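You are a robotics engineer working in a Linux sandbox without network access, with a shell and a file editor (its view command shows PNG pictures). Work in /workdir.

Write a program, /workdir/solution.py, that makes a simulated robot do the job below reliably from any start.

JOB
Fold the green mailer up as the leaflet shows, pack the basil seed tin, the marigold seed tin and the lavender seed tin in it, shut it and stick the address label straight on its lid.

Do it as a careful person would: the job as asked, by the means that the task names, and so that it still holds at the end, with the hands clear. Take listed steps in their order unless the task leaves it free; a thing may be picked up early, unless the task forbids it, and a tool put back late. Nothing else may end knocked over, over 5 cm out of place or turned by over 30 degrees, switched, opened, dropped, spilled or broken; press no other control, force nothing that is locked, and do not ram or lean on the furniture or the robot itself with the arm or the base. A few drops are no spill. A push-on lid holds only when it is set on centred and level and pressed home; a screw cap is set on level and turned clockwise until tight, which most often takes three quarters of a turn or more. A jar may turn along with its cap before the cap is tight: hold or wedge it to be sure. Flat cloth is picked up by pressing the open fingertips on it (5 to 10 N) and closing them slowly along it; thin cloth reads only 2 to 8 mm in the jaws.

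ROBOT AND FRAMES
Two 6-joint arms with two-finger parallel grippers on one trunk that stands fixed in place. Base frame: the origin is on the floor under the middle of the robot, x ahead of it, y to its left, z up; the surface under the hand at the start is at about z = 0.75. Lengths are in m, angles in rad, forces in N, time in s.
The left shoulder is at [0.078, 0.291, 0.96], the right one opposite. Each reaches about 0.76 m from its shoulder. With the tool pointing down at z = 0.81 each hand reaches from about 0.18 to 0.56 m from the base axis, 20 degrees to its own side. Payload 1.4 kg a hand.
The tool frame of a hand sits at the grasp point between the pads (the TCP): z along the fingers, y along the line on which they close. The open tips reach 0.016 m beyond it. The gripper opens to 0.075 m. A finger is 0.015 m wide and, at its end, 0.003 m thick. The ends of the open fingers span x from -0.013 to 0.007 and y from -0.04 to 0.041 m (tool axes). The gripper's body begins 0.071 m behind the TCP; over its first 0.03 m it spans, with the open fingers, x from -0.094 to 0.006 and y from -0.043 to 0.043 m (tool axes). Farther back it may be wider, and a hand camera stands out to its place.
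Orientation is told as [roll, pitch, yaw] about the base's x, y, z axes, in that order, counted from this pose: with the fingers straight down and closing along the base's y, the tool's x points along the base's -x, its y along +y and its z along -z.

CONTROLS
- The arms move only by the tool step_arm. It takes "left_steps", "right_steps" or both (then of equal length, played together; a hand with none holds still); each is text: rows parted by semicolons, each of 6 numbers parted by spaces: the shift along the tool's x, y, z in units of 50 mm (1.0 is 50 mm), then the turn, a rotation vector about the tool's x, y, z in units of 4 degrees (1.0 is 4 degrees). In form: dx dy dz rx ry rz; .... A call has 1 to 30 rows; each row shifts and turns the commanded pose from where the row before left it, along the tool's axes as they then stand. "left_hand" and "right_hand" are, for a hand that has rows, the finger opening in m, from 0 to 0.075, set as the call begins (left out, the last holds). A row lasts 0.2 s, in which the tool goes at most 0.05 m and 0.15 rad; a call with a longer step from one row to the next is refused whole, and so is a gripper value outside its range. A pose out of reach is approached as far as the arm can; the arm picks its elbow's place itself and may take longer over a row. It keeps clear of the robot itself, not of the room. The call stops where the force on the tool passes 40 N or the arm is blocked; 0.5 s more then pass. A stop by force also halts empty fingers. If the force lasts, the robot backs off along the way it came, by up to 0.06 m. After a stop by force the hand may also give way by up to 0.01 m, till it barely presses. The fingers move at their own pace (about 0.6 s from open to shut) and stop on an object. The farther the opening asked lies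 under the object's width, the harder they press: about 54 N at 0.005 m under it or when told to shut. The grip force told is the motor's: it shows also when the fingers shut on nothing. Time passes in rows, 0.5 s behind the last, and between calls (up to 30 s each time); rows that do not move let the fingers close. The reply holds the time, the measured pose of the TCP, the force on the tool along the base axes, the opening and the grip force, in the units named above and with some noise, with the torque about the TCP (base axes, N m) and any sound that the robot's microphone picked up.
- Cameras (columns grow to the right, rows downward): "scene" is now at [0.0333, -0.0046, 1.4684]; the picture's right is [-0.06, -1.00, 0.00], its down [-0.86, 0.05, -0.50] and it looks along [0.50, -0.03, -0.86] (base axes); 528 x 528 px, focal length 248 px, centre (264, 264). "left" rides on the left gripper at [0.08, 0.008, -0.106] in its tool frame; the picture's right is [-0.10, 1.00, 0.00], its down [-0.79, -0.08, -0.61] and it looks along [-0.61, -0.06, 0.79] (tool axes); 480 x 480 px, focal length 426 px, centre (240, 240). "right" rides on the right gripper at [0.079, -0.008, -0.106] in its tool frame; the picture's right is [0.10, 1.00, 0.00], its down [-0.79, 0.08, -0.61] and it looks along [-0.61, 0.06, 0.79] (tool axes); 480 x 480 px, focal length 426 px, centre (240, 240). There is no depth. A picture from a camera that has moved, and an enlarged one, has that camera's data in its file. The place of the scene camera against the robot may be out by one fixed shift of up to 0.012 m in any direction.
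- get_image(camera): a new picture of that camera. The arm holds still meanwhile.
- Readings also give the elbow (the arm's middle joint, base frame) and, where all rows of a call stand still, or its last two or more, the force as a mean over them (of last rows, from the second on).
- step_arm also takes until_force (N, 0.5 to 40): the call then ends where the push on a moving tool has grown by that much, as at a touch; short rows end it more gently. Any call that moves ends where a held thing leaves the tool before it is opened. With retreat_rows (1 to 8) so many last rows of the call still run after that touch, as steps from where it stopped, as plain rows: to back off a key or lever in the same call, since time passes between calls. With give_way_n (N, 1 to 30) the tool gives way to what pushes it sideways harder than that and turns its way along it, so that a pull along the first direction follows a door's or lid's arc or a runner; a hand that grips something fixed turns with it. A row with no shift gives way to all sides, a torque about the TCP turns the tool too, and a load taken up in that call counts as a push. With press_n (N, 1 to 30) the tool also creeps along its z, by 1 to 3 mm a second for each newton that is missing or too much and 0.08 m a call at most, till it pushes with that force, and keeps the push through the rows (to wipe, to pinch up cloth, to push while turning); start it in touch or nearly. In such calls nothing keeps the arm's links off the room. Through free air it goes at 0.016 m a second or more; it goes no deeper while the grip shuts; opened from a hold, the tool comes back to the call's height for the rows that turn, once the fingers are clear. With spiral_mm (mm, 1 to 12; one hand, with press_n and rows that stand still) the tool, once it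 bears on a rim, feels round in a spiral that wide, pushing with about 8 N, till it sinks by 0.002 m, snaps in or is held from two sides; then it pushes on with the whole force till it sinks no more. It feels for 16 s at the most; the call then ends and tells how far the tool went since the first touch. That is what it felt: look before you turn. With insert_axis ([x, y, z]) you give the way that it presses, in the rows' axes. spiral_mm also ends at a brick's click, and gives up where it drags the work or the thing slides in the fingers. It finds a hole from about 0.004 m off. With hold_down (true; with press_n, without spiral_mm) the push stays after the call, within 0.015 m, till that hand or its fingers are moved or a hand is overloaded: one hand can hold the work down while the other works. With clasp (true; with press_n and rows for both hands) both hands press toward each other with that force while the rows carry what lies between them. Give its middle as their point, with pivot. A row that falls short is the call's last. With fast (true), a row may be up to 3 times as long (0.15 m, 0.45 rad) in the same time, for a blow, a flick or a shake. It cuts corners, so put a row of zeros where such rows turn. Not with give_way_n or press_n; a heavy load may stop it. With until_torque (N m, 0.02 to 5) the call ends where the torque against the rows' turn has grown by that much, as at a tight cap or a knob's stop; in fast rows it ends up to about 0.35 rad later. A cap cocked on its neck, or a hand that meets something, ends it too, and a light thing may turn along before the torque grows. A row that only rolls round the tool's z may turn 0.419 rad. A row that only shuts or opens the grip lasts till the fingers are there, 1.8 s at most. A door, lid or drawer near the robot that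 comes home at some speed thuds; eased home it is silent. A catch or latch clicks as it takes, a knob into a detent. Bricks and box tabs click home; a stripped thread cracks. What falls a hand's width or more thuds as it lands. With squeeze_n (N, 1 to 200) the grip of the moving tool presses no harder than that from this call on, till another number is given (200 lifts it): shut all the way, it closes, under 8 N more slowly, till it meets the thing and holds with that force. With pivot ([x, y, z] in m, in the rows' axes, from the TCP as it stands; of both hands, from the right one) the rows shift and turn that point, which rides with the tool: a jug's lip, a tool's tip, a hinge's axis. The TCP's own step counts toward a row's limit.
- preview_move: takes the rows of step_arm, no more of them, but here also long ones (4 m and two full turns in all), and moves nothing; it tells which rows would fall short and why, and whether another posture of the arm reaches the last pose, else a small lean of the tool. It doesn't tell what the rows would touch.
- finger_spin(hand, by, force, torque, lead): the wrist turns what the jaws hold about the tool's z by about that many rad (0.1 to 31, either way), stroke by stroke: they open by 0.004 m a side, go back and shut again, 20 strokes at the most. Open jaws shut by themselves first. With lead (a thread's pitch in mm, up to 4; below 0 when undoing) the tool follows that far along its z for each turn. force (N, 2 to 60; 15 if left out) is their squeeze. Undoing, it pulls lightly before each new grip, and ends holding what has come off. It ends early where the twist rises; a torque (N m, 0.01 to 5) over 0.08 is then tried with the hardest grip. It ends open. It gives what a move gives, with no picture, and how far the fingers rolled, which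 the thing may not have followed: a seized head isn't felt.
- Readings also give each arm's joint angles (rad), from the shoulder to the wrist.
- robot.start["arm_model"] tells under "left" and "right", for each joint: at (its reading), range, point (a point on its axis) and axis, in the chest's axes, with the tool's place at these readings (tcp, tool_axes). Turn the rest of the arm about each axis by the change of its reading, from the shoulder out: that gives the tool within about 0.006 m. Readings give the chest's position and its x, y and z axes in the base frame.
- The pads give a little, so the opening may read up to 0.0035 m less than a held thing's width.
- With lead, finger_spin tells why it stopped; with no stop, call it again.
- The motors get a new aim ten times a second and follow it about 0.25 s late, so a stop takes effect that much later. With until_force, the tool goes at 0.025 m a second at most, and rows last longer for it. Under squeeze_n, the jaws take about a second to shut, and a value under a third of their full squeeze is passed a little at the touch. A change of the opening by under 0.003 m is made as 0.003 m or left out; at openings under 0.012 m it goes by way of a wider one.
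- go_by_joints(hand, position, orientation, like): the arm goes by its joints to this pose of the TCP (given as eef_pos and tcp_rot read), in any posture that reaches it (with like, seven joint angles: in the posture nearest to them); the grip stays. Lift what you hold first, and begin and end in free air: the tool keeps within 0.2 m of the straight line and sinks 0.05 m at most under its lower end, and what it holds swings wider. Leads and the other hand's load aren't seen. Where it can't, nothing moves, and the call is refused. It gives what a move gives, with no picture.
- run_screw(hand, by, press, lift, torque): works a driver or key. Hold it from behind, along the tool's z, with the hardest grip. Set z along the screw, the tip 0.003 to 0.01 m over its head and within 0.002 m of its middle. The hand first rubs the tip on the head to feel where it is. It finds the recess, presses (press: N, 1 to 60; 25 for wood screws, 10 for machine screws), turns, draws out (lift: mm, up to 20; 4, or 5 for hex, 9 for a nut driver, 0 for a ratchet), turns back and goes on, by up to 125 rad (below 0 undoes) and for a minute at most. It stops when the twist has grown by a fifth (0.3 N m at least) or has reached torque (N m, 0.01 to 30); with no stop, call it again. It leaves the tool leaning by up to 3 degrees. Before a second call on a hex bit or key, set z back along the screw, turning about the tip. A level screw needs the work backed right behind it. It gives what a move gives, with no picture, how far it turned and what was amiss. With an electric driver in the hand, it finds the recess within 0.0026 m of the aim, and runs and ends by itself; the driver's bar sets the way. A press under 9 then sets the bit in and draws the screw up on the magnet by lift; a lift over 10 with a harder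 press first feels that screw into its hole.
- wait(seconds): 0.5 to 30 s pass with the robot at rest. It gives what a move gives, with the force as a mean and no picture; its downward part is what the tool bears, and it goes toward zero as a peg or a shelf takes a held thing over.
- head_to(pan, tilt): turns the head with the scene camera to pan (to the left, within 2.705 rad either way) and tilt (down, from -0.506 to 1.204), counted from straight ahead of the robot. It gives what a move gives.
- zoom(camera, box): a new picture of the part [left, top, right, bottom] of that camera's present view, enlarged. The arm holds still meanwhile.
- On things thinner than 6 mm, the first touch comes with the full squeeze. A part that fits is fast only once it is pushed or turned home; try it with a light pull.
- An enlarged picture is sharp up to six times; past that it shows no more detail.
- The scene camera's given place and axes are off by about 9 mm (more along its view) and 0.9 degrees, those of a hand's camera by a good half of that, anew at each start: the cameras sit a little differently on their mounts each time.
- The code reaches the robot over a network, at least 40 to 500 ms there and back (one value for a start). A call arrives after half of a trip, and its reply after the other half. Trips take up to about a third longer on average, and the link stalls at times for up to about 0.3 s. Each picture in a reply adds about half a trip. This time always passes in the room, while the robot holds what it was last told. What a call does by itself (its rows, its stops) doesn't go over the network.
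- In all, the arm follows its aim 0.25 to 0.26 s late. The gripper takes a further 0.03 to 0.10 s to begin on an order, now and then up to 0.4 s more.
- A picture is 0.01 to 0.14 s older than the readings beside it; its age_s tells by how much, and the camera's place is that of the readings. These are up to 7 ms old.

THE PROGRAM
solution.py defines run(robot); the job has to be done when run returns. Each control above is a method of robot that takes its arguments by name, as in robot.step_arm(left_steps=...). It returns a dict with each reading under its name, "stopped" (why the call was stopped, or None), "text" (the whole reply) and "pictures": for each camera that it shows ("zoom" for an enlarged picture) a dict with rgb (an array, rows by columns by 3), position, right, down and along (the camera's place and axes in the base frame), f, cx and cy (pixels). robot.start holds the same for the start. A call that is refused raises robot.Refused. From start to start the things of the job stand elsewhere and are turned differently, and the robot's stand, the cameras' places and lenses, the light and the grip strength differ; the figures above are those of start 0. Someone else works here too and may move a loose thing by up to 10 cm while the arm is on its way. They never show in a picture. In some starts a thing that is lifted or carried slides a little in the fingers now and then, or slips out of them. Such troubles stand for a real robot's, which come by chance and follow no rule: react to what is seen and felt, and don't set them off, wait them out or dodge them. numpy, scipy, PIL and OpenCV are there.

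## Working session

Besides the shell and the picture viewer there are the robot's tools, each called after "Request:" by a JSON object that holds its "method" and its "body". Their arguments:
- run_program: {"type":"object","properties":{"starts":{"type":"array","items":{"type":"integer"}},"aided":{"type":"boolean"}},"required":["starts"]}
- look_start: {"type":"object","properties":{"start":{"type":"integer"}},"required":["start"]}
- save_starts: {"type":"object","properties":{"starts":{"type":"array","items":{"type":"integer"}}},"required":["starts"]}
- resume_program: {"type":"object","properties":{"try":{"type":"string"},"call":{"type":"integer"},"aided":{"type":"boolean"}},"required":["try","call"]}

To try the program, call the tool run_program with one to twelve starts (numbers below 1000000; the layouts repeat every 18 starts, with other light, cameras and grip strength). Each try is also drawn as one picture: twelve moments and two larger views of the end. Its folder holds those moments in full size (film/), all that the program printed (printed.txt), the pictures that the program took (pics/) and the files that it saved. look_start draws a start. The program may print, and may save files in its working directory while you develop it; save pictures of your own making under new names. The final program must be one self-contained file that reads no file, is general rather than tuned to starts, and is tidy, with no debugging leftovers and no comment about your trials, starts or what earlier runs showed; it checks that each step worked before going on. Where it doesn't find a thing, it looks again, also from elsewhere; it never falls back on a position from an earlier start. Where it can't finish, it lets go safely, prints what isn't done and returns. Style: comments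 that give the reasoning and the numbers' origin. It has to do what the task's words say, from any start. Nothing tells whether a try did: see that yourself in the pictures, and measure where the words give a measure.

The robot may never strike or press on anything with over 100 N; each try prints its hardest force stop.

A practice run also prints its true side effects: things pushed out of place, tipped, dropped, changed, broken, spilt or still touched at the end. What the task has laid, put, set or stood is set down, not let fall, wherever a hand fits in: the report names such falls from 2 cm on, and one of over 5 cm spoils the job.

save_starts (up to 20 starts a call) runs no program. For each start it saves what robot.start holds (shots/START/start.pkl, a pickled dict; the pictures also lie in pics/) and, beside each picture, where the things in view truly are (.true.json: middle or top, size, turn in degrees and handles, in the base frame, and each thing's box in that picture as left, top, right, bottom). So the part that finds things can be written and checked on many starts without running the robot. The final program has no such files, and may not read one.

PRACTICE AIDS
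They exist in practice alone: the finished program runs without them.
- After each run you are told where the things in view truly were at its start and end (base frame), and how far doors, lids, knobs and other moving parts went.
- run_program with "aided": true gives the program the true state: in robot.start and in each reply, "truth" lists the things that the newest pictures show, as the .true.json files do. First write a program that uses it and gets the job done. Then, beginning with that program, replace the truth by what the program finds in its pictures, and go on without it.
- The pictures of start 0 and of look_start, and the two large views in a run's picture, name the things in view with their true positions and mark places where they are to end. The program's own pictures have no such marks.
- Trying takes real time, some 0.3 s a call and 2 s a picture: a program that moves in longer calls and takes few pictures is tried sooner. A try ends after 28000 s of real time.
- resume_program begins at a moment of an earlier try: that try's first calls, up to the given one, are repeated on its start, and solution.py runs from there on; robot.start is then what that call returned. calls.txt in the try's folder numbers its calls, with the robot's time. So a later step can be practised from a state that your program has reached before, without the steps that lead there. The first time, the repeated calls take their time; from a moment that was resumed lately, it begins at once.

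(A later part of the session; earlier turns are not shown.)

Request:
{"method": "run_program", "body": {"starts": [3], "aided": true}}

```text
start 3: the program ran to its end; ended at 137 s after 99 calls; force stops 0; side effects: sp mailer is still touched; picture: runs/013_start3/film.png
truly, at the start (base frame, m): green mailer middle [0.461, -0.066, 0.751], turned -93.0 degrees; basil seed tin middle [0.474, 0.274, 0.782], turned -87.0 degrees; green mailer inside top [0.465, -0.066, 0.752], turned -93.0 degrees; marigold seed tin middle [0.478, 0.198, 0.782], turned -87.0 degrees; lavender seed tin middle [0.55, 0.278, 0.782], turned -87.0 degrees; address label middle [0.524, -0.42, 0.825], turned -90.0 degrees; label feeder middle [0.56, -0.42, 0.787], turned -90.0 degrees; green mailer right inner wall middle [0.453, -0.231, 0.751], turned to 0.0 degrees (shut 90.0, open 0.0); green mailer right front ear middle [0.379, -0.168, 0.751], turned to -0.0 degrees (shut 90.0, open 0.0); green mailer right wall top middle [0.454, -0.204, 0.751], turned to 0.0 degrees (shut 90.0, open 0.0); seed tin tray middle [0.514, 0.238, 0.765], turned -87.0 degrees; green mailer right outer wall middle [0.455, -0.177, 0.751], turned to -0.0 degrees (shut 90.0, open 0.0); tomato seed tin middle [0.554, 0.202, 0.782], turned -87.0 degrees; green mailer right back ear middle [0.532, -0.176, 0.751], turned to 0.0 degrees (shut 90.0, open 0.0)
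truly, at the end (base frame, m): green mailer middle [0.461, -0.065, 0.751], turned -93.0 degrees; green mailer inside top [0.465, -0.066, 0.752], turned -93.0 degrees; marigold seed tin middle [0.478, 0.198, 0.782], turned -87.0 degrees; lavender seed tin middle [0.55, 0.278, 0.782], turned -87.0 degrees; address label middle [0.524, -0.421, 0.825], turned -90.0 degrees; green mailer left outer wall middle [0.467, 0.045, 0.751], turned to 0.0 degrees (shut 90.0, open 0.0); green mailer left wall top middle [0.468, 0.073, 0.751], turned to -0.0 degrees (shut 90.0, open 0.0); green mailer left back ear middle [0.543, 0.037, 0.751], turned to 0.0 degrees (shut 90.0, open 0.0); green mailer left front ear middle [0.39, 0.045, 0.751], turned to 0.0 degrees (shut 90.0, open 0.0); green mailer left inner wall middle [0.47, 0.099, 0.751], turned to -0.0 degrees (shut 90.0, open 0.0); green mailer right inner wall middle [0.453, -0.23, 0.752], turned to 1.0 degrees (shut 90.0, open 0.0); green mailer back wall middle [0.54, -0.069, 0.751], turned to -0.0 degrees (shut 90.0, open 0.0); green mailer right wall top middle [0.454, -0.204, 0.751], turned to 0.9 degrees (shut 90.0, open 0.0); green mailer front wall middle [0.383, -0.062, 0.751], turned to -0.0 degrees (shut 90.0, open 0.0); green mailer right outer wall middle [0.456, -0.176, 0.751], turned to 0.0 degrees (shut 90.0, open 0.0); green mailer right front ear middle [0.379, -0.168, 0.751], turned to 0.0 degrees (shut 90.0, open 0.0)
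truly, parts that move: green mailer right inner wall turns from 90 (shut) to 0 (open) degrees: 0 at the start, 0 to 2.7 on the way, 1 at the end; green mailer right front ear turns from 90 (shut) to 0 (open) degrees: -0 at the start, -0 to -0 on the way, 0 at the end; green mailer right wall top turns from 90 (shut) to 0 (open) degrees: 0 at the start, 0 to 3.1 on the way, 0.9 at the end; green mailer right outer wall turns from 90 (shut) to 0 (open) degrees: -0 at the start, -0 to 4.6 on the way, 0 at the end; green mailer right back ear turns from 90 (shut) to 0 (open) degrees: 0 at the start, 0 to 0 on the way, -0 at the end; green mailer left outer wall turns from 90 (shut) to 0 (open) degrees: -0 at the start, -0 to -0 on the way, 0 at the end; green mailer left wall top turns from 90 (shut) to 0 (open) degrees: 0 at the start, 0 to 0 on the way, -0 at the end; green mailer left back ear turns from 90 (shut) to 0 (open) degrees: 0 at the start, 0 to 0 on the way, 0 at the end
 {}
V3_8 down [192.6   1.2   1.4] [-0.2 -0.2  0.7] {}
V3_8 push [188.5   1.5   0.7] [ 3.  -0.2 -0.3] {}
V3_8 2 [188.4   1.5   1.4] [ 2.7  1.6 -0.2] {}
V3_8 4 [188.4   1.4   1.6] [ 2.9  2.1 -1.1] {}
V3_8 6 [188.5   1.5   2.4] [ 2.6  0.8 -2. ] {}
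V3_8 9 [188.6   0.9   5.4] [ 1.8  1.2 -1.6] {'right wall top': 0.6, 'right outer wall': 1.6}
V3_8 12 [176.2  -2.4   8.6] [-0.1  0.8 -0.3] {'right wall top': 0.6, 'right outer wall': 0.7}
V3_8 16 [176.4  -3.1  12. ] [-0.3  0.9 -0.7] {'right wall top': 0.6, 'right outer wall': 0.7}
V3_8 off [206.8   4.   58.1] [ 0.2 -0.5 -1.8] {'right wall top': 0.6, 'right outer wall': 0.7}
V3_30 down [192.5   1.2  -0. ] [ 0.5 -0.7  1.1] {'right wall top': 0.6, 'right outer wall': 0.7}
V3_30 push [189.7  -0.9  -0. ] [ 1.6 -0.3  1. ] {'right wall top': 0.6, 'right outer wall': 0.7}
V3_30 2 [190.   -0.7   0.8] [ 1.6  0.7 -0.5] {'right wall top': 0.6, 'right outer wall': 0.7}
V3_30 4 [189.8  -0.5   2.2] [ 2.9 -0.8 -1.5] {'right wall top': 0.6, 'right outer wall': 1.2}
V3_30 6 [189.7  -0.5   2.6] [ 2.5  0.8 -1.6] {'right wall top': 0.6, 'right outer wall': 1.3}
V3_30 9 [189.9  -0.6   5.1] [ 1.7  0.8 -1. ] {'right inner wall': 0.7, 'right wall top': 0.9, 'right outer wall': 2.5}
V3_30 12 [189.4  -0.2   9.1] [ 2.6  0.3 -1. ] {'right inner wall': 1.8, 'right wall top': 2.1, 'right outer wall': 3.6}
V3_30 16 [189.1  -0.4  12.5] [ 1.9  0.6 -1.9] {'right inner wall': 2.7, 'right wall top': 3.1, 'right outer wall': 4.6}
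V3_30 off [207.7   4.   57.8] [-1.1  0.4 -0.5] {'right inner wall': 1.0, 'right wall top': 0.9}
STOP stopped in row 4 (right hand): the arm was blocked (forearm on something outside); the commanded pose is now the measured one
V4 down [194.3   3.2  22.8] [-0.6 -1.8  2.6] {'right inner wall': 1.0, 'right wall top': 0.9}
V4 push [190.9   4.8  25.6] [ 0.6 -0.4  2.8] {'right inner wall': 1.0, 'right wall top': 0.9}
V4 2 [190.4   4.9  26.7] [1.6 0.3 1.8] {'right inner wall': 1.0, 'right wall top': 0.9}
V4 4 [190.4   4.9  27. ] [0.6 0.4 2.1] {'right inner wall': 1.0, 'right wall top': 0.9}
V4 6 [190.4   4.9  27.2] [0.8 0.  0.7] {'right inner wall': 1.0, 'right wall top': 0.9}
V4 9 [190.4   5.   27.6] [0.8 0.8 0. ] {'right inner wall': 1.0, 'right wall top': 0.9}
V4 12 [190.2   5.   27.8] [ 1.   2.  -0.1] {'right inner wall': 1.0, 'right wall top': 0.9}
V4 16 [190.    5.   28.1] [ 0.4  0.3 -0.6] {'right inner wall': 1.0, 'right wall top': 0.9}
V4 off [204.   -6.   60.3] [ 0.4 -0.5 -1.4] {'right inner wall': 1.0, 'right wall top': 0.9}
```

```bash
cd /workdir; cat $(ls -d runs/* | tail -1)/printed.txt | head -40
```

```text
hold l p=[-70.8  -2.6   3.7] err=[-0.8 -2.6 -1.3] rot=0.7 F=[ 1.4 -0.3 13.5] w=59.8 {} ([0.0, 0.0, 1.0], -93.0, 0)
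SAVED s1 call 7
V1_9 down [193.1   0.7   0.4] [0.4 0.4 0.5] {}
V1_9 push [189.3   0.6  -0. ] [ 3.  -0.6  0.4] {}
V1_9 2 [189.1  -0.8   1.3] [ 2.3 -0.2 -0.7] {}
V1_9 4 [189.3  -2.7   1.9] [ 1.6  1.2 -0.9] {}
V1_9 6 [189.1  -2.6   2.1] [ 2.8  0.8 -0.4] {}
V1_9 9 [176.1  -2.9   7.2] [ 0.6  0.4 -1. ] {}
V1_9 12 [175.7  -3.5  10.1] [ 0.2 -0.1 -1.3] {}
V1_9 16 [175.7  -4.5  13.1] [ 0.4  0.7 -0.9] {}
V1_9 off [206.7   3.2  58.2] [ 0.  -0.3 -0.8] {}
V1_0 down [191.4   0.4   0.9] [-0.8  0.9  1.1] {}
V1_0 push [189.    1.3   0.5] [ 2.7 -0.8  1.6] {}
V1_0 2 [188.5  -1.    2.3] [ 1.1 -0.5  1.1] {}
V1_0 4 [175.1  -2.4   3.4] [ 1.  -0.2 -1.1] {}
V1_0 6 [175.2  -2.3   3.6] [-0.2  0.9 -1.1] {}
V1_0 9 [174.9  -1.8   6.2] [-0.3  1.4 -1.4] {}
V1_0 12 [175.1  -3.4   8.3] [ 0.2 -0.3 -0.6] {}
V1_0 16 [175.3  -4.   12.2] [ 0.1 -0.1 -1.5] {}
V1_0 off [206.7   2.6  59.3] [ 0.4  0.7 -0.9] {}
V1_25 down [193.    0.6   0.3] [ 0.5 -0.2  1.4] {}
V1_25 push [190.2  -1.7   0.3] [ 2.9 -1.5  2.1] {}
V1_25 2 [190.2  -1.1   1.3] [3.3 0.5 0. ] {}
V1_25 4 [190.1  -1.1   1.7] [ 3.9  0.2 -0.8] {}
V1_25 6 [178.3  -3.3   6.6] [ 0.6  0.8 -1.1] {}
V1_25 9 [178.1  -5.2   7.9] [-0.5 -0.5 -1.6] {}
V1_25 12 [178.   -5.   12.1] [-0.1 -0.3 -1.3] {}
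V1_25 16 [178.2  -5.5  15.1] [ 1.3 -0.2 -0.5] {}
V1_25 off [208.7   1.6  58.7] [0.2 0.1 0.4] {}
V2 down [193.8   1.    0.1] [-0.   0.2  0.9] {}
V2 push [190.   1.  -0.] [ 3.3 -0.3  1.4] {}
V2 2 [189.9  -2.5   0.6] [ 2.1  0.7 -1.5] {}
V2 4 [189.7  -3.7   2.2] [ 3.6  0.9 -1.5] {}
V2 6 [175.8  -4.3   5. ] [ 0.  -0.4 -1.7] {}
V2 9 [175.5  -4.    8.3] [-0.3  0.1 -0.9] {}
V2 12 [175.8  -3.7  12.8] [-0.9  0.2 -1.1] {}
V2 16 [175.4  -4.2  15.1] [-0.4 -0.  -1.5] {}
V2 off [207.2   3.   60.6] [-0.6  0.2 -1.4] {}
V3_8 down [192.6   1.2   1.4] [-0.2 -0.2  0.7] {}
V3_8 push [188.5   1.5   0.7] [ 3.  -0.2 -0.3] {}
```

```bash
cd /workdir; ls; ls dev runs; wc -l dev/*.py; cat dev/kin.py
```

```text
dev
pics
runs
shots
solution.py
start0
view
dev:
e1.py
e2.py
e3.py
e4.py
e5.py
e6.py
errfit.py
flat.py
kin.py
mont.py
mot.py
rect.py
shape.py

runs:
002_start3
003_start3
004_start3
005_start3
006_start16
006_start3
007_start3
008_start3
009_start3
010_start3
011_start3
012_start3
013_start3
   27 dev/e1.py
   17 dev/e2.py
   20 dev/e3.py
   22 dev/e4.py
   24 dev/e5.py
   22 dev/e6.py
   38 dev/errfit.py
   57 dev/flat.py
   49 dev/kin.py
   16 dev/mont.py
  134 dev/mot.py
   17 dev/rect.py
   34 dev/shape.py
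  477 total
import numpy as np, pickle, time
from scipy.spatial.transform import Rotation as Rot
R0=np.diag([-1.,1,-1])
def rv(v): return Rot.from_rotvec(np.asarray(v,float)).as_matrix()
def logR(R): return Rot.from_matrix(R).as_rotvec()
def rpy2R(r): return Rot.from_euler('xyz',r).as_matrix()@R0
def R2rpy(R): return Rot.from_matrix(R@R0).as_euler('xyz')
def T_(R,p):
    T=np.eye(4); T[:3,:3]=R; T[:3,3]=p; return T
def inv(T):
    return T_(T[:3,:3].T,-T[:3,:3].T@T[:3,3])
def axrot(a,t):
    K=np.array([[0,-a[2],a[1]],[a[2],0,-a[0]],[-a[1],a[0],0]])
    return np.eye(3)+np.sin(t)*K+(1-np.cos(t))*K@K
J6=[0,1,3,4,5,6]
class Kin:
    def __init__(s,m,chest):
        s.at=np.array(m['at'])[J6]; s.rng=np.array(m['range'])[J6]
        s.pt=np.array(m['point'])[J6]+chest; s.ax=np.array(m['axis'])[J6]
        s.ax/=np.linalg.norm(s.ax,axis=1)[:,None]
        U,_,V=np.linalg.svd(np.array(m['tool_axes']).T)
        s.T0=T_(U@V,np.array(m['tcp'])+chest)
    def chain(s,q):
        R=np.eye(3); p=np.zeros(3); P=[];A=[]
        for i in range(6):
            P.append(R@s.pt[i]+p); A.append(R@s.ax[i])
            Ri=axrot(s.ax[i],q[i]-s.at[i]); p=p+R@(s.pt[i]-Ri@s.pt[i]); R=R@Ri
        return T_(R,p)@s.T0,np.array(P),np.array(A)
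    def fk(s,q): return s.chain(q)[0]
    def jac(s,q):
        T,P,A=s.chain(q); return np.vstack([np.cross(A,T[:3,3]-P).T,A.T]),T
    def ik(s,T,q,it=40,lim=True):
        q=np.array(q,float)
        for _ in range(it):
            J,C=s.jac(q); e=np.r_[T[:3,3]-C[:3,3],logR(T[:3,:3]@C[:3,:3].T)]
            if np.abs(e).max()<1e-5: break
            W=np.array([1,1,1,.25,.25,.25]); J=J*W[:,None]
            d=np.linalg.solve(J.T@J+1e-5*np.eye(6),J.T@(e*W)); d*=min(1,.4/np.abs(d).max())
            q=q+d
            if lim: q=np.clip(q,s.rng[:,0],s.rng[:,1])
        C=s.fk(q); err=np.linalg.norm(T[:3,3]-C[:3,3])+.25*np.linalg.norm(logR(T[:3,:3]@C[:3,:3].T))
        return q,err
def rows_from(T0,Ts):
    out=[]
    for T in Ts:
        D=inv(T0)@T; out.append(np.r_[D[:3,3]/.05,logR(D[:3,:3])/np.radians(4)]); T0=T
    return '; '.join(' '.join('%.5f'%x for x in r) for r in out)
def meas(r,h): return T_(rpy2R(r[h+'_tcp_rot']),r[h+'_eef_pos'])
def qof(r,h): return np.array(r[h+'_joint angles'])[J6]
```

```bash
cd /workdir; cat dev/mot.py; cat dev/e6.py
```

```text
np.set_printoptions(suppress=True)
DB=np.array([.006,.020,.010,.009,.011,.012])
def X(x): return T_(rv(x[3:]),x[:3])
def interp(A,B,n):
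    w=logR(B[:3,:3]@A[:3,:3].T)
    return [T_(rv(w*k/n)@A[:3,:3],A[:3,3]+(B[:3,3]-A[:3,3])*k/n) for k in range(1,n+1)]
def nsteps(A,B,ds,da):
    return max(1,int(np.ceil(max(np.linalg.norm(B[:3,3]-A[:3,3])/ds,np.linalg.norm(logR(B[:3,:3]@A[:3,:3].T))/da)-1e-6)))
def grav(k,q):
    T,P,A=k.chain(q); g=np.array([0,0,-9.81])
    pts=[(1,(P[1]+P[2])/2,1.4),(2,(P[2]+P[3])/2,1.0),(3,(P[3]+P[4])/2,.45),(4,P[5],.4),(5,P[5]+T[:3,2]*.04,.7)]
    return np.array([sum(m*np.cross(c-P[j],g)@A[j] for l,c,m in pts if l>=j) for j in range(6)])
CAL3={'right':([7.4,.1,11.9,14.3,28.7,-34.7],[-1.3,-1.7,2.9,-2.1,.4,-1.5],[0,.5,-4.8,16.5,-2.4,0]),
      'left':([-20.1,34.1,-45.8,78.8,-6.5,-24.6],[-3.2,-1.7,5.5,-.9,7.8,9.8],[0,-1,1.6,16.2,7.1,0])}
KP=np.array([70,70,70,10,10.5,10.])
TIP=T_(np.eye(3),[0,0,.016])
class Unreach(Exception): pass
class Hand:
    """poses are of the fingertips' end (16 mm beyond the TCP), as they truly are"""
    def __init__(s,st,h):
        s.h=h; s.k=Kin(st['arm_model'][h],np.array(st['chest position']))
        s.o,s.mount,s.g=[np.array(v)/1000 for v in CAL3[h]]
        s.q=qof(st,h); s.sync(st)
    def dq(s,q): return s.o+s.g*grav(s.k,q)
    def true(s,q): return s.k.fk(q+s.dq(q))@TIP
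    def sync(s,r):
        s.cmd=meas(r,s.h); s.q=s.k.ik(s.cmd,qof(r,s.h),lim=False)[0]; s.qd=s.q.copy(); s.off=np.zeros(6); s.des=s.true(s.q); s.F=np.zeros(3); s.Fn=np.zeros(3)
    def ik(s,T,q0):
        q,e=s.k.ik(T@inv(TIP),q0+s.dq(q0),lim=False); q=q-s.dq(q-s.o)
        m=min((q-s.k.rng[:,0]).min(),(s.k.rng[:,1]-q).min())
        if e>1e-3 or m<.03: raise Unreach('%s %s e=%.4f q=%s'%(s.h,np.round(T[:3,3],3),e,np.round(q,2)))
        return q
class Count:
    def __init__(s,rb,n): s.rb=rb; s.n=n; s.start=rb.start
    def __getattr__(s,k):
        f=getattr(s.rb,k)
        def g(**kw): s.n+=1; return f(**kw)
        return g
class Bot:
    def __init__(s,robot,load=None):
        if load:
            d,n=pickle.load(open(load,'rb')); d['H']={h:(lambda o:(o.__dict__.update(v),setattr(o,'k',Kin(d['st']['arm_model'][h],np.array(d['st']['chest position']))),o)[2])(Hand.__new__(Hand)) for h,v in d['H'].items()}
            s.__dict__.update(d); s.rb=Count(robot,n); return
        s.rb=Count(robot,0); s.r=robot.start; s.st=robot.start
        s.H={h:Hand(s.r,h) for h in('left','right')}
        s.truth={}; s.cam=s.r['pictures']['scene']
        s.note(s.r)
    def save(s,name):
        d={k:v for k,v in s.__dict__.items() if k!='rb'}; d['H']={h:{k:v for k,v in H.__dict__.items() if k!='k'} for h,H in s.H.items()}
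        pickle.dump((d,s.rb.n),open(name+'.pkl','wb')); print('SAVED',name,'call',s.rb.n)
    def note(s,r):
        s.r=r
        for t in r.get('truth',[]): s.truth[t['name']]=t
        for h,H in s.H.items(): H.q=H.k.ik(meas(r,h),qof(r,h),lim=False)[0]
    def pose(s,h): return s.H[h].true(s.H[h].q)
    def resync(s,h):
        H=s.H[h]; T=H.k.fk(H.qd); r=s.rb.go_by_joints(hand=h,position=list(T[:3,3]),orientation=list(R2rpy(T[:3,:3]))); s.note(r)
        H.cmd=T; H.off[:]=0
    def playq(s,Q,grip={},**kw):
        n=max(len(p) for p in Q.values())
        for a in range(0,n,30):
            args=dict(kw)
            for h,p in Q.items():
                H=s.H[h]; p=(list(p)+[p[-1]]*(n-len(p)))[a:a+30]; C=[]
                F0=H.F.copy()
                for i,q in enumerate(p):
                    F=F0+(H.Fn-F0)*min(1,(i+1)/min(len(p),5)); J,M=H.k.jac(q); dq=J.T@np.r_[F,np.cross(M[:3,2]*.016,F)]/KP
                    H.off=np.clip(H.off+(q+dq-H.qd-getattr(H,'dqf',0))*8,-DB,DB); H.qd=q; H.dqf=dq; H.F=F; C.append(H.k.fk(q+H.off+dq))
                args[h+'_steps']=rows_from(H.cmd,C); H.cmd=C[-1]; H.des=H.true(H.qd)
                if h in grip: args[h+'_hand']=grip[h]
            r=s.rb.step_arm(**args); s.note(r)
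            if r['stopped']:
                print('STOP',r['stopped'])
                for h in Q: s.H[h].sync(r)
                break
        return r
    def play(s,paths,grip={},**kw):
        Q={}
        for h,p in paths.items():
            q=s.H[h].qd; Q[h]=[]
            for T in p: q=s.H[h].ik(T,q); Q[h].append(q)
        return s.playq(Q,grip,**kw)
    def swing(s,grip={},**tg):
        Q={}
        q1={h:s.H[h].ik(T,s.H[h].qd) for h,T in tg.items()}; n=1
        for h in tg:
            H=s.H[h]; F=[H.k.fk(H.qd+(q1[h]-H.qd)*k/20) for k in range(21)]
            n=max(n,int(np.ceil(max(nsteps(a,b,.00028,.0008) for a,b in zip(F,F[1:]))/5)))
        return s.playq({h:[s.H[h].qd+(q1[h]-s.H[h].qd)*min(k/n,1) for k in range(1,n+3)] for h in tg},grip)
    def go(s,ds=.025,da=.08,grip={},kw={},hold=0,**tg):
        P={h:[] for h in tg}; cur={h:s.H[h].des for h in tg}
        tg={h:(v if isinstance(v,list) else [v]) for h,v in tg.items()}
        for i in range(max(map(len,tg.values()))):
            nx={h:v[min(i,len(v)-1)] for h,v in tg.items()}
            n=max(nsteps(cur[h],nx[h],ds,da) for h in tg)
            for h in tg: P[h]+=interp(cur[h],nx[h],n)
            cur=nx
        for h in tg: P[h]+=[P[h][-1]]*hold
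        return s.play(P,grip,**kw)
    def force(s,h,F,n=5):
        s.H[h].Fn=s.B[:3,:3]@np.array(F,float)
        if n: return s.playq({h:[s.H[h].qd]*n})
    def grip(s,h,w,n=3,**kw): return s.playq({h:[s.H[h].qd]*n},{h:w},**kw)
    def rep(s,tag,*hs):
        o=str(tag); Bi=inv(s.B)
        for h in hs:
            M=Bi@s.pose(h); D=Bi@s.H[h].des
            o+=' %s p=%s err=%s rot=%.1f F=%s w=%.1f'%(h[0],np.round(M[:3,3]*1000,1),np.round((M[:3,3]-D[:3,3])*1000,1),np.degrees(np.linalg.norm(logR(M[:3,:3]@D[:3,:3].T))),np.round(Bi[:3,:3]@s.r[h+'_ft_force'],1),s.r[h+'_gripper_width']*1000)
        ex=[l for l in s.r['text'].split('\n') if 'sound' in l or 'heard' in l or 'click' in l]
        print(o,*ex,{t['name'][13:]:t['now'] for t in s.r.get('truth',[]) if 'now' in t and abs(t['now'])>.5},*[(np.round(Bi@np.r_[t['centre'],1]*1000)[:3].tolist(),t['yaw'],t['tilt']) for t in s.r.get('truth',[]) if t['name']=='green mailer'])
    def ang(s,tag=''):
        print('   ',tag,{t['name'][13:]:t['now'] for t in s.r.get('truth',[]) if 'now' in t and abs(t['now'])>.5},[ (t['centre'],t['yaw'],t['tilt']) for t in s.r.get('truth',[]) if t['name']=='green mailer'])
    def seen(s,r):
        s.r=dict(s.r,truth=r.get('truth',[]))
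        for t in r.get('truth',[]): s.truth[t['name']]=t
    def look(s,P=None,half=.2):
        c=s.cam; P=s.P(0,40,20) if P is None else P
        d=np.array(P)-c['position']; z=d@c['along']; u=c['cx']+c['f']*d@c['right']/z; v=c['cy']+c['f']*d@c['down']/z; w=max(44,half*c['f']/z)
        r=s.rb.zoom(camera='scene',box=[int(u-w),int(v-w),int(u+w),int(v+w)]); s.seen(r)
        return r['pictures']['zoom']
    def pic(s,cam):
        r=s.rb.get_image(camera=cam); s.seen(r)
        return r['pictures'][cam]
    def box_from_truth(s):
        m=s.truth['green mailer']; s.B=T_(Rz(m['yaw']),[m['centre'][0],m['centre'][1],.75])
    def P(s,x,y,z): return (s.B@np.array([x/1000,y/1000,z/1000,1]))[:3]
    def T(s,x,y,z,R):
        """R is given in a frame that equals the base frame when the box lies straight"""
        return T_(s.B[:3,:3]@Rz(90)@R@R0,s.P(x,y,z))
def Rz(d): return rv([0,0,np.radians(d)])
def Ry(d): return rv([0,np.radians(d),0])
def Rx(d): return rv([np.radians(d),0,0])
def cosd(a): return np.cos(np.radians(a))
def sind(a): return np.sin(np.radians(a))
def run(robot):
    b=Bot(robot); b.box_from_truth(); T=b.T
    b.look()
    RL=Rz(-90)@Ry(-20)
    b.swing(left=T(-70,0,100,RL),right=T(200,0,100,Rx(9)),grip={'left':.06,'right':0}); b.resync('left'); b.resync('right')
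    b.go(left=T(-70,0,20,RL),hold=2); b.go(left=T(-70,0,5,RL),hold=2)
    b.force('left',[0,0,-10]); b.rep('hold','left')
    b.save('s1'); b.pic('right')
    for name,R,off,w in(('V1_9',Rx(9),(0,2,0),0),('V1_0',Rx(0),(0,2,0),0),('V1_25',Rx(25),(0,0,0),0),('V2',Rz(-90),(6,0,0),0),('V3_8',Rx(8),(0,-20,0),.04),('V3_30',Rx(30),(0,-21,0),.04),('V4',Rx(62),(0,-21,0),.04)):
        O=T_(np.eye(3),-np.array(off)/1000); b.box_from_truth()
        G=lambda x,z:T(x,0,z,R)@O
        try: b.swing(right=G(194,60),grip={'right':w})
        except Unreach as e: print(name,e); continue
        b.go(right=G(193,12),hold=2); b.go(right=G(193,0),ds=.004,hold=2)
        def rep(t):
            p=(inv(b.B)@b.pose('right')@inv(O))[:3,3]*1000
            print(name,t,np.round(p,1),np.round(inv(b.B)[:3,:3]@b.r['right_ft_force'],1),{t['name'][13:]:t['now'] for t in b.r.get('truth',[]) if 'now' in t and abs(t['now'])>.5})
        b.pic('right'); rep('down')
        b.force('right',[-3,0,0]); rep('push')
        for z in (2,4,6,9,12,16):
            b.go(right=G(193,z),ds=.002); rep(z)
        b.force('right',[0,0,0]); b.go(right=[G(205,20),G(205,60)]); rep('off')
```

```bash
cd /workdir; cat dev/flat.py; cat dev/errfit.py; cat dev/mont.py; cat dev/e3.py
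```

```text
import sys; sys.path.insert(0,'dev')
from kin import *
import cv2
from scipy.optimize import least_squares
from scipy.ndimage import map_coordinates
HALF=np.array([(10.6,-103),(83.3,-103),(83.3,-101.7),(107.8,-100),(132.3,-85.7),(132.3,-59),(128.5,-55.2),None or (135.4,-54),(135.4,-51.8),(188.5,-48.3),(188.5,48.3),(135.4,51.8),(135.4,54),(128.5,55.4),(132.3,59.5),(132.3,86.7),(107.8,100.3),(83.3,102.2),(77.5,104.5),(88.5,109.5),(99.5,119.5),(109.5,134),(119.1,149.8),(119.1,189.4),(77.5,204.7),(77.5,208),(73.3,208),(73.3,233),(71,242),(64,250),(53,253.3),(0,253.3)])/1000
def outline(H=HALF,step=.004):
    P=np.vstack([H,H[-2::-1]*[-1,1]]); pts=[];nr=[];sid=[]
    for i,(a,b) in enumerate(zip(P[:-1],P[1:])):
        L=np.linalg.norm(b-a)
        if L<.012: continue
        n=int(L/step); t=(b-a)/L
        for k in range(n): pts.append(a+(b-a)*(k+.5)/n*.9+.05*(b-a)); nr.append([t[1],-t[0]]); sid.append(i)
    return np.c_[pts,np.full(len(pts),.002)],np.c_[nr,np.zeros(len(pts))],np.array(sid)
def camT(c): return T_(Rot.from_matrix(np.c_[c['right'],c['down'],c['along']]).as_matrix(),c['position'])
def pj(c,T,P):
    d=(P-T[:3,3])@T[:3,:3]; return np.stack([c['cx']+c['f']*d[:,0]/d[:,2],c['cy']+c['f']*d[:,1]/d[:,2]],-1)-.5
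def green(rgb):
    a=cv2.GaussianBlur(rgb.astype(np.float32),(0,0),.7); return a[...,1]-.5*(a[...,0]+a[...,2]),(a[...,1]-np.maximum(a[...,0],a[...,2]))/(a[...,1]+15)
def fitcam(c,B,H=HALF,T=None):
    P,N,sid=outline(H); P=P@B[:3,:3].T+B[:3,3]; N=N@B[:3,:3].T
    g,gn=green(c['rgb']); T=camT(c) if T is None else T; h,w=g.shape
    m=(gn>.1).astype(np.uint8); m=cv2.morphologyEx(m,cv2.MORPH_OPEN,np.ones((3,3)))
    mf=cv2.GaussianBlur(m.astype(np.float32),(0,0),1)
    for rad in (45,45,30,20,12,8,5,3,3):
        uv=pj(c,T,P); n=pj(c,T,P+N*.001)-uv; t=pj(c,T,P+np.cross([0,0,1],N)*.001)-uv
        n2=np.c_[t[:,1],-t[:,0]]; n2*=np.sign((n2*n).sum(1))[:,None]; n=n2/np.linalg.norm(n2,axis=1)[:,None]
        s=np.arange(-rad,rad+.01,.5); Q=uv[:,None]+s[None,:,None]*n[:,None]
        im=mf if rad>5 else g/30
        pr=map_coordinates(im,[Q[...,1],Q[...,0]],order=1,mode='nearest'); d=pr[:,:-2]-pr[:,2:]
        dd=d*np.exp(-.5*(s[1:-1]/rad/.8)**2); k=np.clip(dd.argmax(1),1,d.shape[1]-2); i=np.arange(len(k))
        a,b_,cc=d[i,k-1],d[i,k],d[i,k+1]; off=s[1:-1][k]+.5*np.clip(.5*(a-cc)/np.minimum(a-2*b_+cc,-1e-6),-1,1)
        E=uv+off[:,None]*n; ok=(b_>.15)&(E>4).all(1)&(E<w-5).all(1)
        if ok.sum()<20: return None
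        ctr=P[ok].mean(0)
        def mk(x): return T_(rv(x[3:]),x[:3]+ctr-rv(x[3:])@ctr)@T
        def res(x): return ((pj(c,mk(x),P[ok])-E[ok])*n[ok]).sum(1)
        pw=(300,100) if rad>10 else (1,1)
        r=least_squares(lambda x:np.r_[res(x),x[:3]*pw[0],x[3:]*pw[1]],np.zeros(6),loss='cauchy',f_scale=max(.4,rad/5),x_scale=.01); e=res(r.x); T=mk(r.x)
    J=r.jac[:-6]; inl=np.abs(e)<1
    return dict(T=T,n=inl.sum(),N=ok.sum(),rms=np.sqrt(np.mean(e[inl]**2)),P=P[ok][inl],E=E[ok][inl],nrm=n[ok][inl],sid=sid[ok][inl],e=e[inl],scale=np.linalg.norm(pj(c,T,P+N*.001)-pj(c,T,P),axis=1)[ok][inl])
if __name__=='__main__':
  for run,B in(('006_start3',T_(rv([0,0,np.radians(-92.9)]),[.461,-.066,.75])),('006_start16',T_(rv([0,0,np.radians(-85)]),[.442,-.103,.75]))):
    D=pickle.load(open(f'runs/{run}/data.pkl','rb')); out=[]; S={}
    np.set_printoptions(precision=1,suppress=True,linewidth=200)
    for i,d in enumerate(D):
        if d['kind']=='scene' and i>0: continue
        if run.endswith('16') and i>40: break
        f=fitcam(d['pic'],B)
        if f is None: print(i,'none'); continue
        C=camT(d['pic']); h=d['kind']; M=meas(d['r'],h) if h!='scene' else C; Tt=f['T']@inv(C)@M
        print(i,h,f['n'],f['N'],round(f['rms'],2),(Tt[:3,3]-M[:3,3])*1000,np.degrees(logR(Tt[:3,:3]@M[:3,:3].T)))
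        if h!='scene':
            out.append(dict(h=h,fit=f,C=C,M=M,q=qof(d['r'],h),c={k:v for k,v in d['pic'].items() if k!='rgb'},r=d['r']))
            for s_,e,sc in zip(f['sid'],f['e'],f['scale']): S.setdefault(s_,[]).append(-e/sc)
    print({int(k):round(float(np.median(v)),2) for k,v in sorted(S.items())})
    pickle.dump(out,open(f'runs/{run}/fits.pkl','wb'))
import sys; sys.path.insert(0,'dev')
from flat import *
MODEL=pickle.load(open('/workdir/shots/3/start.pkl','rb'))['arm_model']
np.set_printoptions(precision=1,suppress=True,linewidth=220)
def grav(k,q):
    T,P,A=k.chain(q); g=np.array([0,0,-9.81])
    # rough link masses
    pts=[(1,(P[1]+P[2])/2,1.4),(2,(P[2]+P[3])/2,1.0),(3,(P[3]+P[4])/2,.45),(4,P[5],.4),(5,P[5]+T[:3,2]*.04,.7)]
    return np.array([sum(m*np.cross(c-P[j],g)@A[j] for l,c,m in pts if l>=j) for j in range(6)])
def X(x): return T_(rv(x[3:]),x[:3])
if __name__=='__main__':
 for run in('006_start3','006_start16'):
  F=pickle.load(open(f'runs/{run}/fits.pkl','rb'))
  for h in('right','left'):
    k=Kin(MODEL[h],np.array([0,0,.96]))
    A=[f for f in F if f['h']==h]
    for i,f in enumerate(A):
        f['dir']=np.sign(f['q']-A[i-1]['q']) if i else np.zeros(6); f['g']=grav(k,f['q'])
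    A=[f for f in A[1:] if f['fit']['n']>75]
    if len(A)<10: continue
    print(run,h,len(A),'model-vs-read',np.abs([(k.fk(f['q'])[:3,3]-f['M'][:3,3])*1000 for f in A]).max(0), (inv(A[0]['M'])@A[0]['C'])[:3,3]*1000,(inv(A[5]['M'])@A[5]['C'])[:3,3]*1000)
    for mode in('off','off+g','off+g+sg','off+g+dir','off+g+sg+dir'):
        def pred(x,f):
            dq=x[:6].copy()
            if '+g' in mode: dq+=x[12:18]*f['g']
            if 'sg' in mode: dq+=x[18:24]*np.tanh(f['g']/.05)
            if 'dir' in mode: dq+=x[24:30]*f['dir']
            T=X(np.r_[x[30:32],0,0,0,0])@k.fk(f['q']+dq)@inv(k.fk(f['q']))@f['M']
            return T,T@inv(f['M'])@f['C']@X(x[6:12])
        def res(x,raw=False):
            o=[]
            for f in A:
                T,C=pred(x,f); Tt=f['fit']['T']@inv(C)@T
                o.append(np.r_[(Tt[:3,3]-T[:3,3])*1000,np.degrees(logR(Tt[:3,:3]@T[:3,:3].T))*4])
            o=np.array(o)
            return o if raw else np.r_[o.ravel(),x[:6]/.04,x[6:9]/.004,x[9:12]/.008,x[12:30]/.02,x[30:]/.0005]
        r=least_squares(res,np.zeros(32),x_scale=.01); x=r.x*1000; o=res(r.x,True)
        print(' ',mode,'rms',np.round(o.std(0),2).tolist(),'off',x[:6],'cam',x[6:12],'g',x[12:18],'sg',x[18:24],'dir',x[24:30])
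import sys,glob
from PIL import Image,ImageDraw
def mont(files,out,cols=3,size=None):
    ims=[Image.open(f).convert('RGB') for f in files]
    w=size or max(i.width for i in ims)
    W=Image.new('RGB',(w*min(cols,len(ims)),w*((len(ims)+cols-1)//cols)))
    for k,(i,f) in enumerate(zip(ims,files)):
        if size: i=i.resize((w,w),Image.LANCZOS)
        ImageDraw.Draw(i).text((3,3),f.split('/')[-1],fill=(255,255,0))
        W.paste(i,((k%cols)*w,(k//cols)*w))
    W.save(out)
if __name__=='__main__':
    a=sys.argv[1:]; cols=3;size=None
    if a[0].isdigit(): cols=int(a.pop(0))
    if a[0].isdigit(): size=int(a.pop(0))
    mont(a,'/workdir/view/a.png',cols,size)
def run(robot):
    b=Bot(robot); m=b.truth['green mailer']; B=T_(Rz(m['yaw']),[m['centre'][0],m['centre'][1],.75])
    P=lambda x,y,z:(B@np.array([x,y,z,1]))[:3]
    data=[]
    def keep(kind,pic): data.append(dict(kind=kind,pic=pic,r={k:v for k,v in b.r.items() if k not in('pictures',)},truth=dict(b.truth)))
    keep('scene',b.look(P(0,.06,0),.23))
    for x,y in((-.1,-.02),(.1,-.02),(-.08,.17),(.08,.17)): keep('scene',b.look(P(x,y,0),.1))
    rng=np.random.default_rng(0)
    for h,sg in(('right',1),('left',-1)):
        home=b.H[h].des.copy(); H=b.H[h]; n=0
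        b.joints(h,T_(R0,[.33,-.15*sg,.95]))
        while n<28:
            R=Rz(sg*rng.uniform(-50,110))@Ry(rng.uniform(-45,35))@Rx(rng.uniform(-35,35))@R0
            aim=P(rng.uniform(-.08,.08),rng.uniform(-.05,.12),0); al=R@np.array([-.5,0,.866]); d=rng.uniform(.22,.36)
            T=T_(R,aim-al*d-R@np.array([.08,0,-.106]))
            q,e=H.k.ik(T,H.qd)
            if e>1e-4 or T[2,3]<.83 or T[0,3]>.55 or (q-H.k.rng[:,0]).min()<.1 or (H.k.rng[:,1]-q).min()<.1 or al[2]>-.6 or T[1,3]*sg>.08: continue
            b.go(**{h:[T,T,T]}); b.rep(str(n),h); keep(h,b.pic(h)); n+=1
        b.joints(h,home)
    pickle.dump(data,open('data.pkl','wb'))
```

View /workdir/start0/pics/000_scene.png

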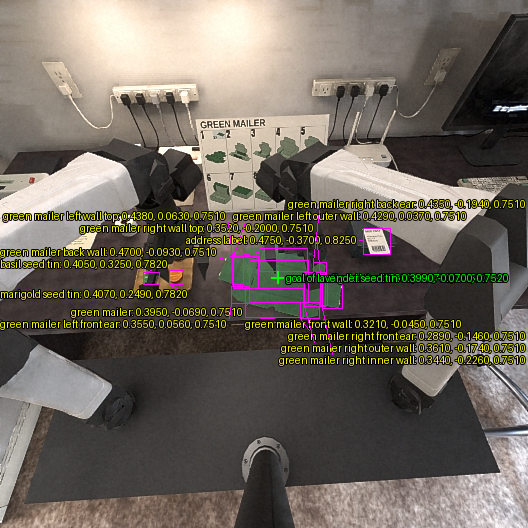

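```bash
cd /workdir; ls view runs/002_start3/pics runs/003_start3/pics | head -80; cat shots/3/pics/000_scene.true.json | head -c 5000
```

```text
runs/002_start3/pics:
000_left.json
000_left.png
000_right.json
000_right.png
000_scene.json
000_scene.png
001_zoom.json
001_zoom.png
002_zoom.json
002_zoom.png
003_zoom.json
003_zoom.png
004_zoom.json
004_zoom.png
005_zoom.json
005_zoom.png
006_zoom.json
006_zoom.png
007_zoom.json
007_zoom.png
008_zoom.json
008_zoom.png

runs/003_start3/pics:
000_left.json
000_left.png
000_right.json
000_right.png
000_scene.json
000_scene.png
014_left.json
014_left.png

view:
a.png
all0.png
all1.png
rect.png
{"time_s": 0.0, "things": [{"name": "green mailer", "centre": [0.461, -0.066, 0.751], "size": [0.171, 0.107, 0.002], "yaw": -93.0, "tilt": 0, "foot_top_z": [0.75, 0.752], "box": [246, 258, 290, 283]}, {"name": "basil seed tin", "centre": [0.474, 0.274, 0.782], "size": [0.042, 0.042, 0.017], "yaw": -87.0, "tilt": 0, "foot_top_z": [0.774, 0.791], "box": [174, 266, 186, 278]}, {"name": "green mailer inside", "top": [0.465, -0.066, 0.752], "size": [0.132, 0.081], "yaw": -93.0}, {"name": "marigold seed tin", "centre": [0.478, 0.198, 0.782], "size": [0.042, 0.042, 0.017], "yaw": -87.0, "tilt": 0, "foot_top_z": [0.774, 0.791], "box": [194, 264, 205, 275]}, {"name": "lavender seed tin", "centre": [0.55, 0.278, 0.782], "size": [0.042, 0.042, 0.017], "yaw": -87.0, "tilt": 0, "foot_top_z": [0.774, 0.791], "box": [175, 251, 186, 261]}, {"name": "address label", "centre": [0.524, -0.42, 0.825], "size": [0.06, 0.095, 0.0], "yaw": -90.0, "tilt": 0, "foot_top_z": [0.824, 0.826], "box": [342, 229, 364, 249]}, {"name": "label feeder", "centre": [0.56, -0.42, 0.787], "size": [0.12, 0.118, 0.075], "yaw": -90.0, "tilt": 0, "foot_top_z": [0.75, 0.825], "box":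 [328, 221, 368, 253]}, {"name": "green mailer right inner wall", "centre": [0.453, -0.231, 0.751], "handles": [[0.452, -0.248, 0.751]], "moves": "turns", "axis": [-1.0, 0.05, 0.0], "pivot": [0.454, -0.206, 0.751], "now": 0.0, "shut_open": [90.0, 0.0], "box": [300, 258, 316, 279]}, {"name": "green mailer right front ear", "centre": [0.379, -0.168, 0.751], "handles": [[0.382, -0.187, 0.751]], "moves": "turns", "axis": [-1.0, 0.05, 0.0], "pivot": [0.378, -0.145, 0.751], "now": -0.0, "shut_open": [90.0, 0.0], "box": [289, 280, 303, 292]}, {"name": "green mailer right wall top", "centre": [0.454, -0.204, 0.751], "moves": "turns", "axis": [-1.0, 0.05, 0.0], "pivot": [0.454, -0.201, 0.751], "now": 0.0, "shut_open": [90.0, 0.0]}, {"name": "seed tin tray", "centre": [0.514, 0.238, 0.765], "size": [0.17, 0.17, 0.031], "yaw": -87.0, "tilt": 0, "foot_top_z": [0.75, 0.781], "box": [167, 244, 212, 286]}, {"name": "green mailer right outer wall", "centre": [0.455, -0.177, 0.751], "moves": "turns", "axis": [-1.0, 0.05, 0.0], "pivot": [0.457, -0.152, 0.751], "now": -0.0, "shut_open": [90.0, 0.0], "box": [287, 257, 303, 281]}, {"name": "tomato seed tin", "centre": [0.554, 0.202, 0.782], "size": [0.042, 0.042, 0.017], "yaw": -87.0, "tilt": 0, "foot_top_z": [0.774, 0.791], "box": [194, 248, 205, 259]}, {"name": "green mailer right back ear", "centre": [0.532, -0.176, 0.751], "handles": [[0.528, -0.194, 0.751]], "moves": "turns", "axis": [-1.0, 0.05, 0.0], "pivot": [0.536, -0.153, 0.751], "now": 0.0, "shut_open": [90.0, 0.0], "box": [285, 249, 297, 258]}]}
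```

```bash
cd /workdir; python3 dev/mont.py 3 528 runs/002_start3/pics/00[1-8]_zoom.png; cp view/a.png view/b.png
```

```text
(no output)
```

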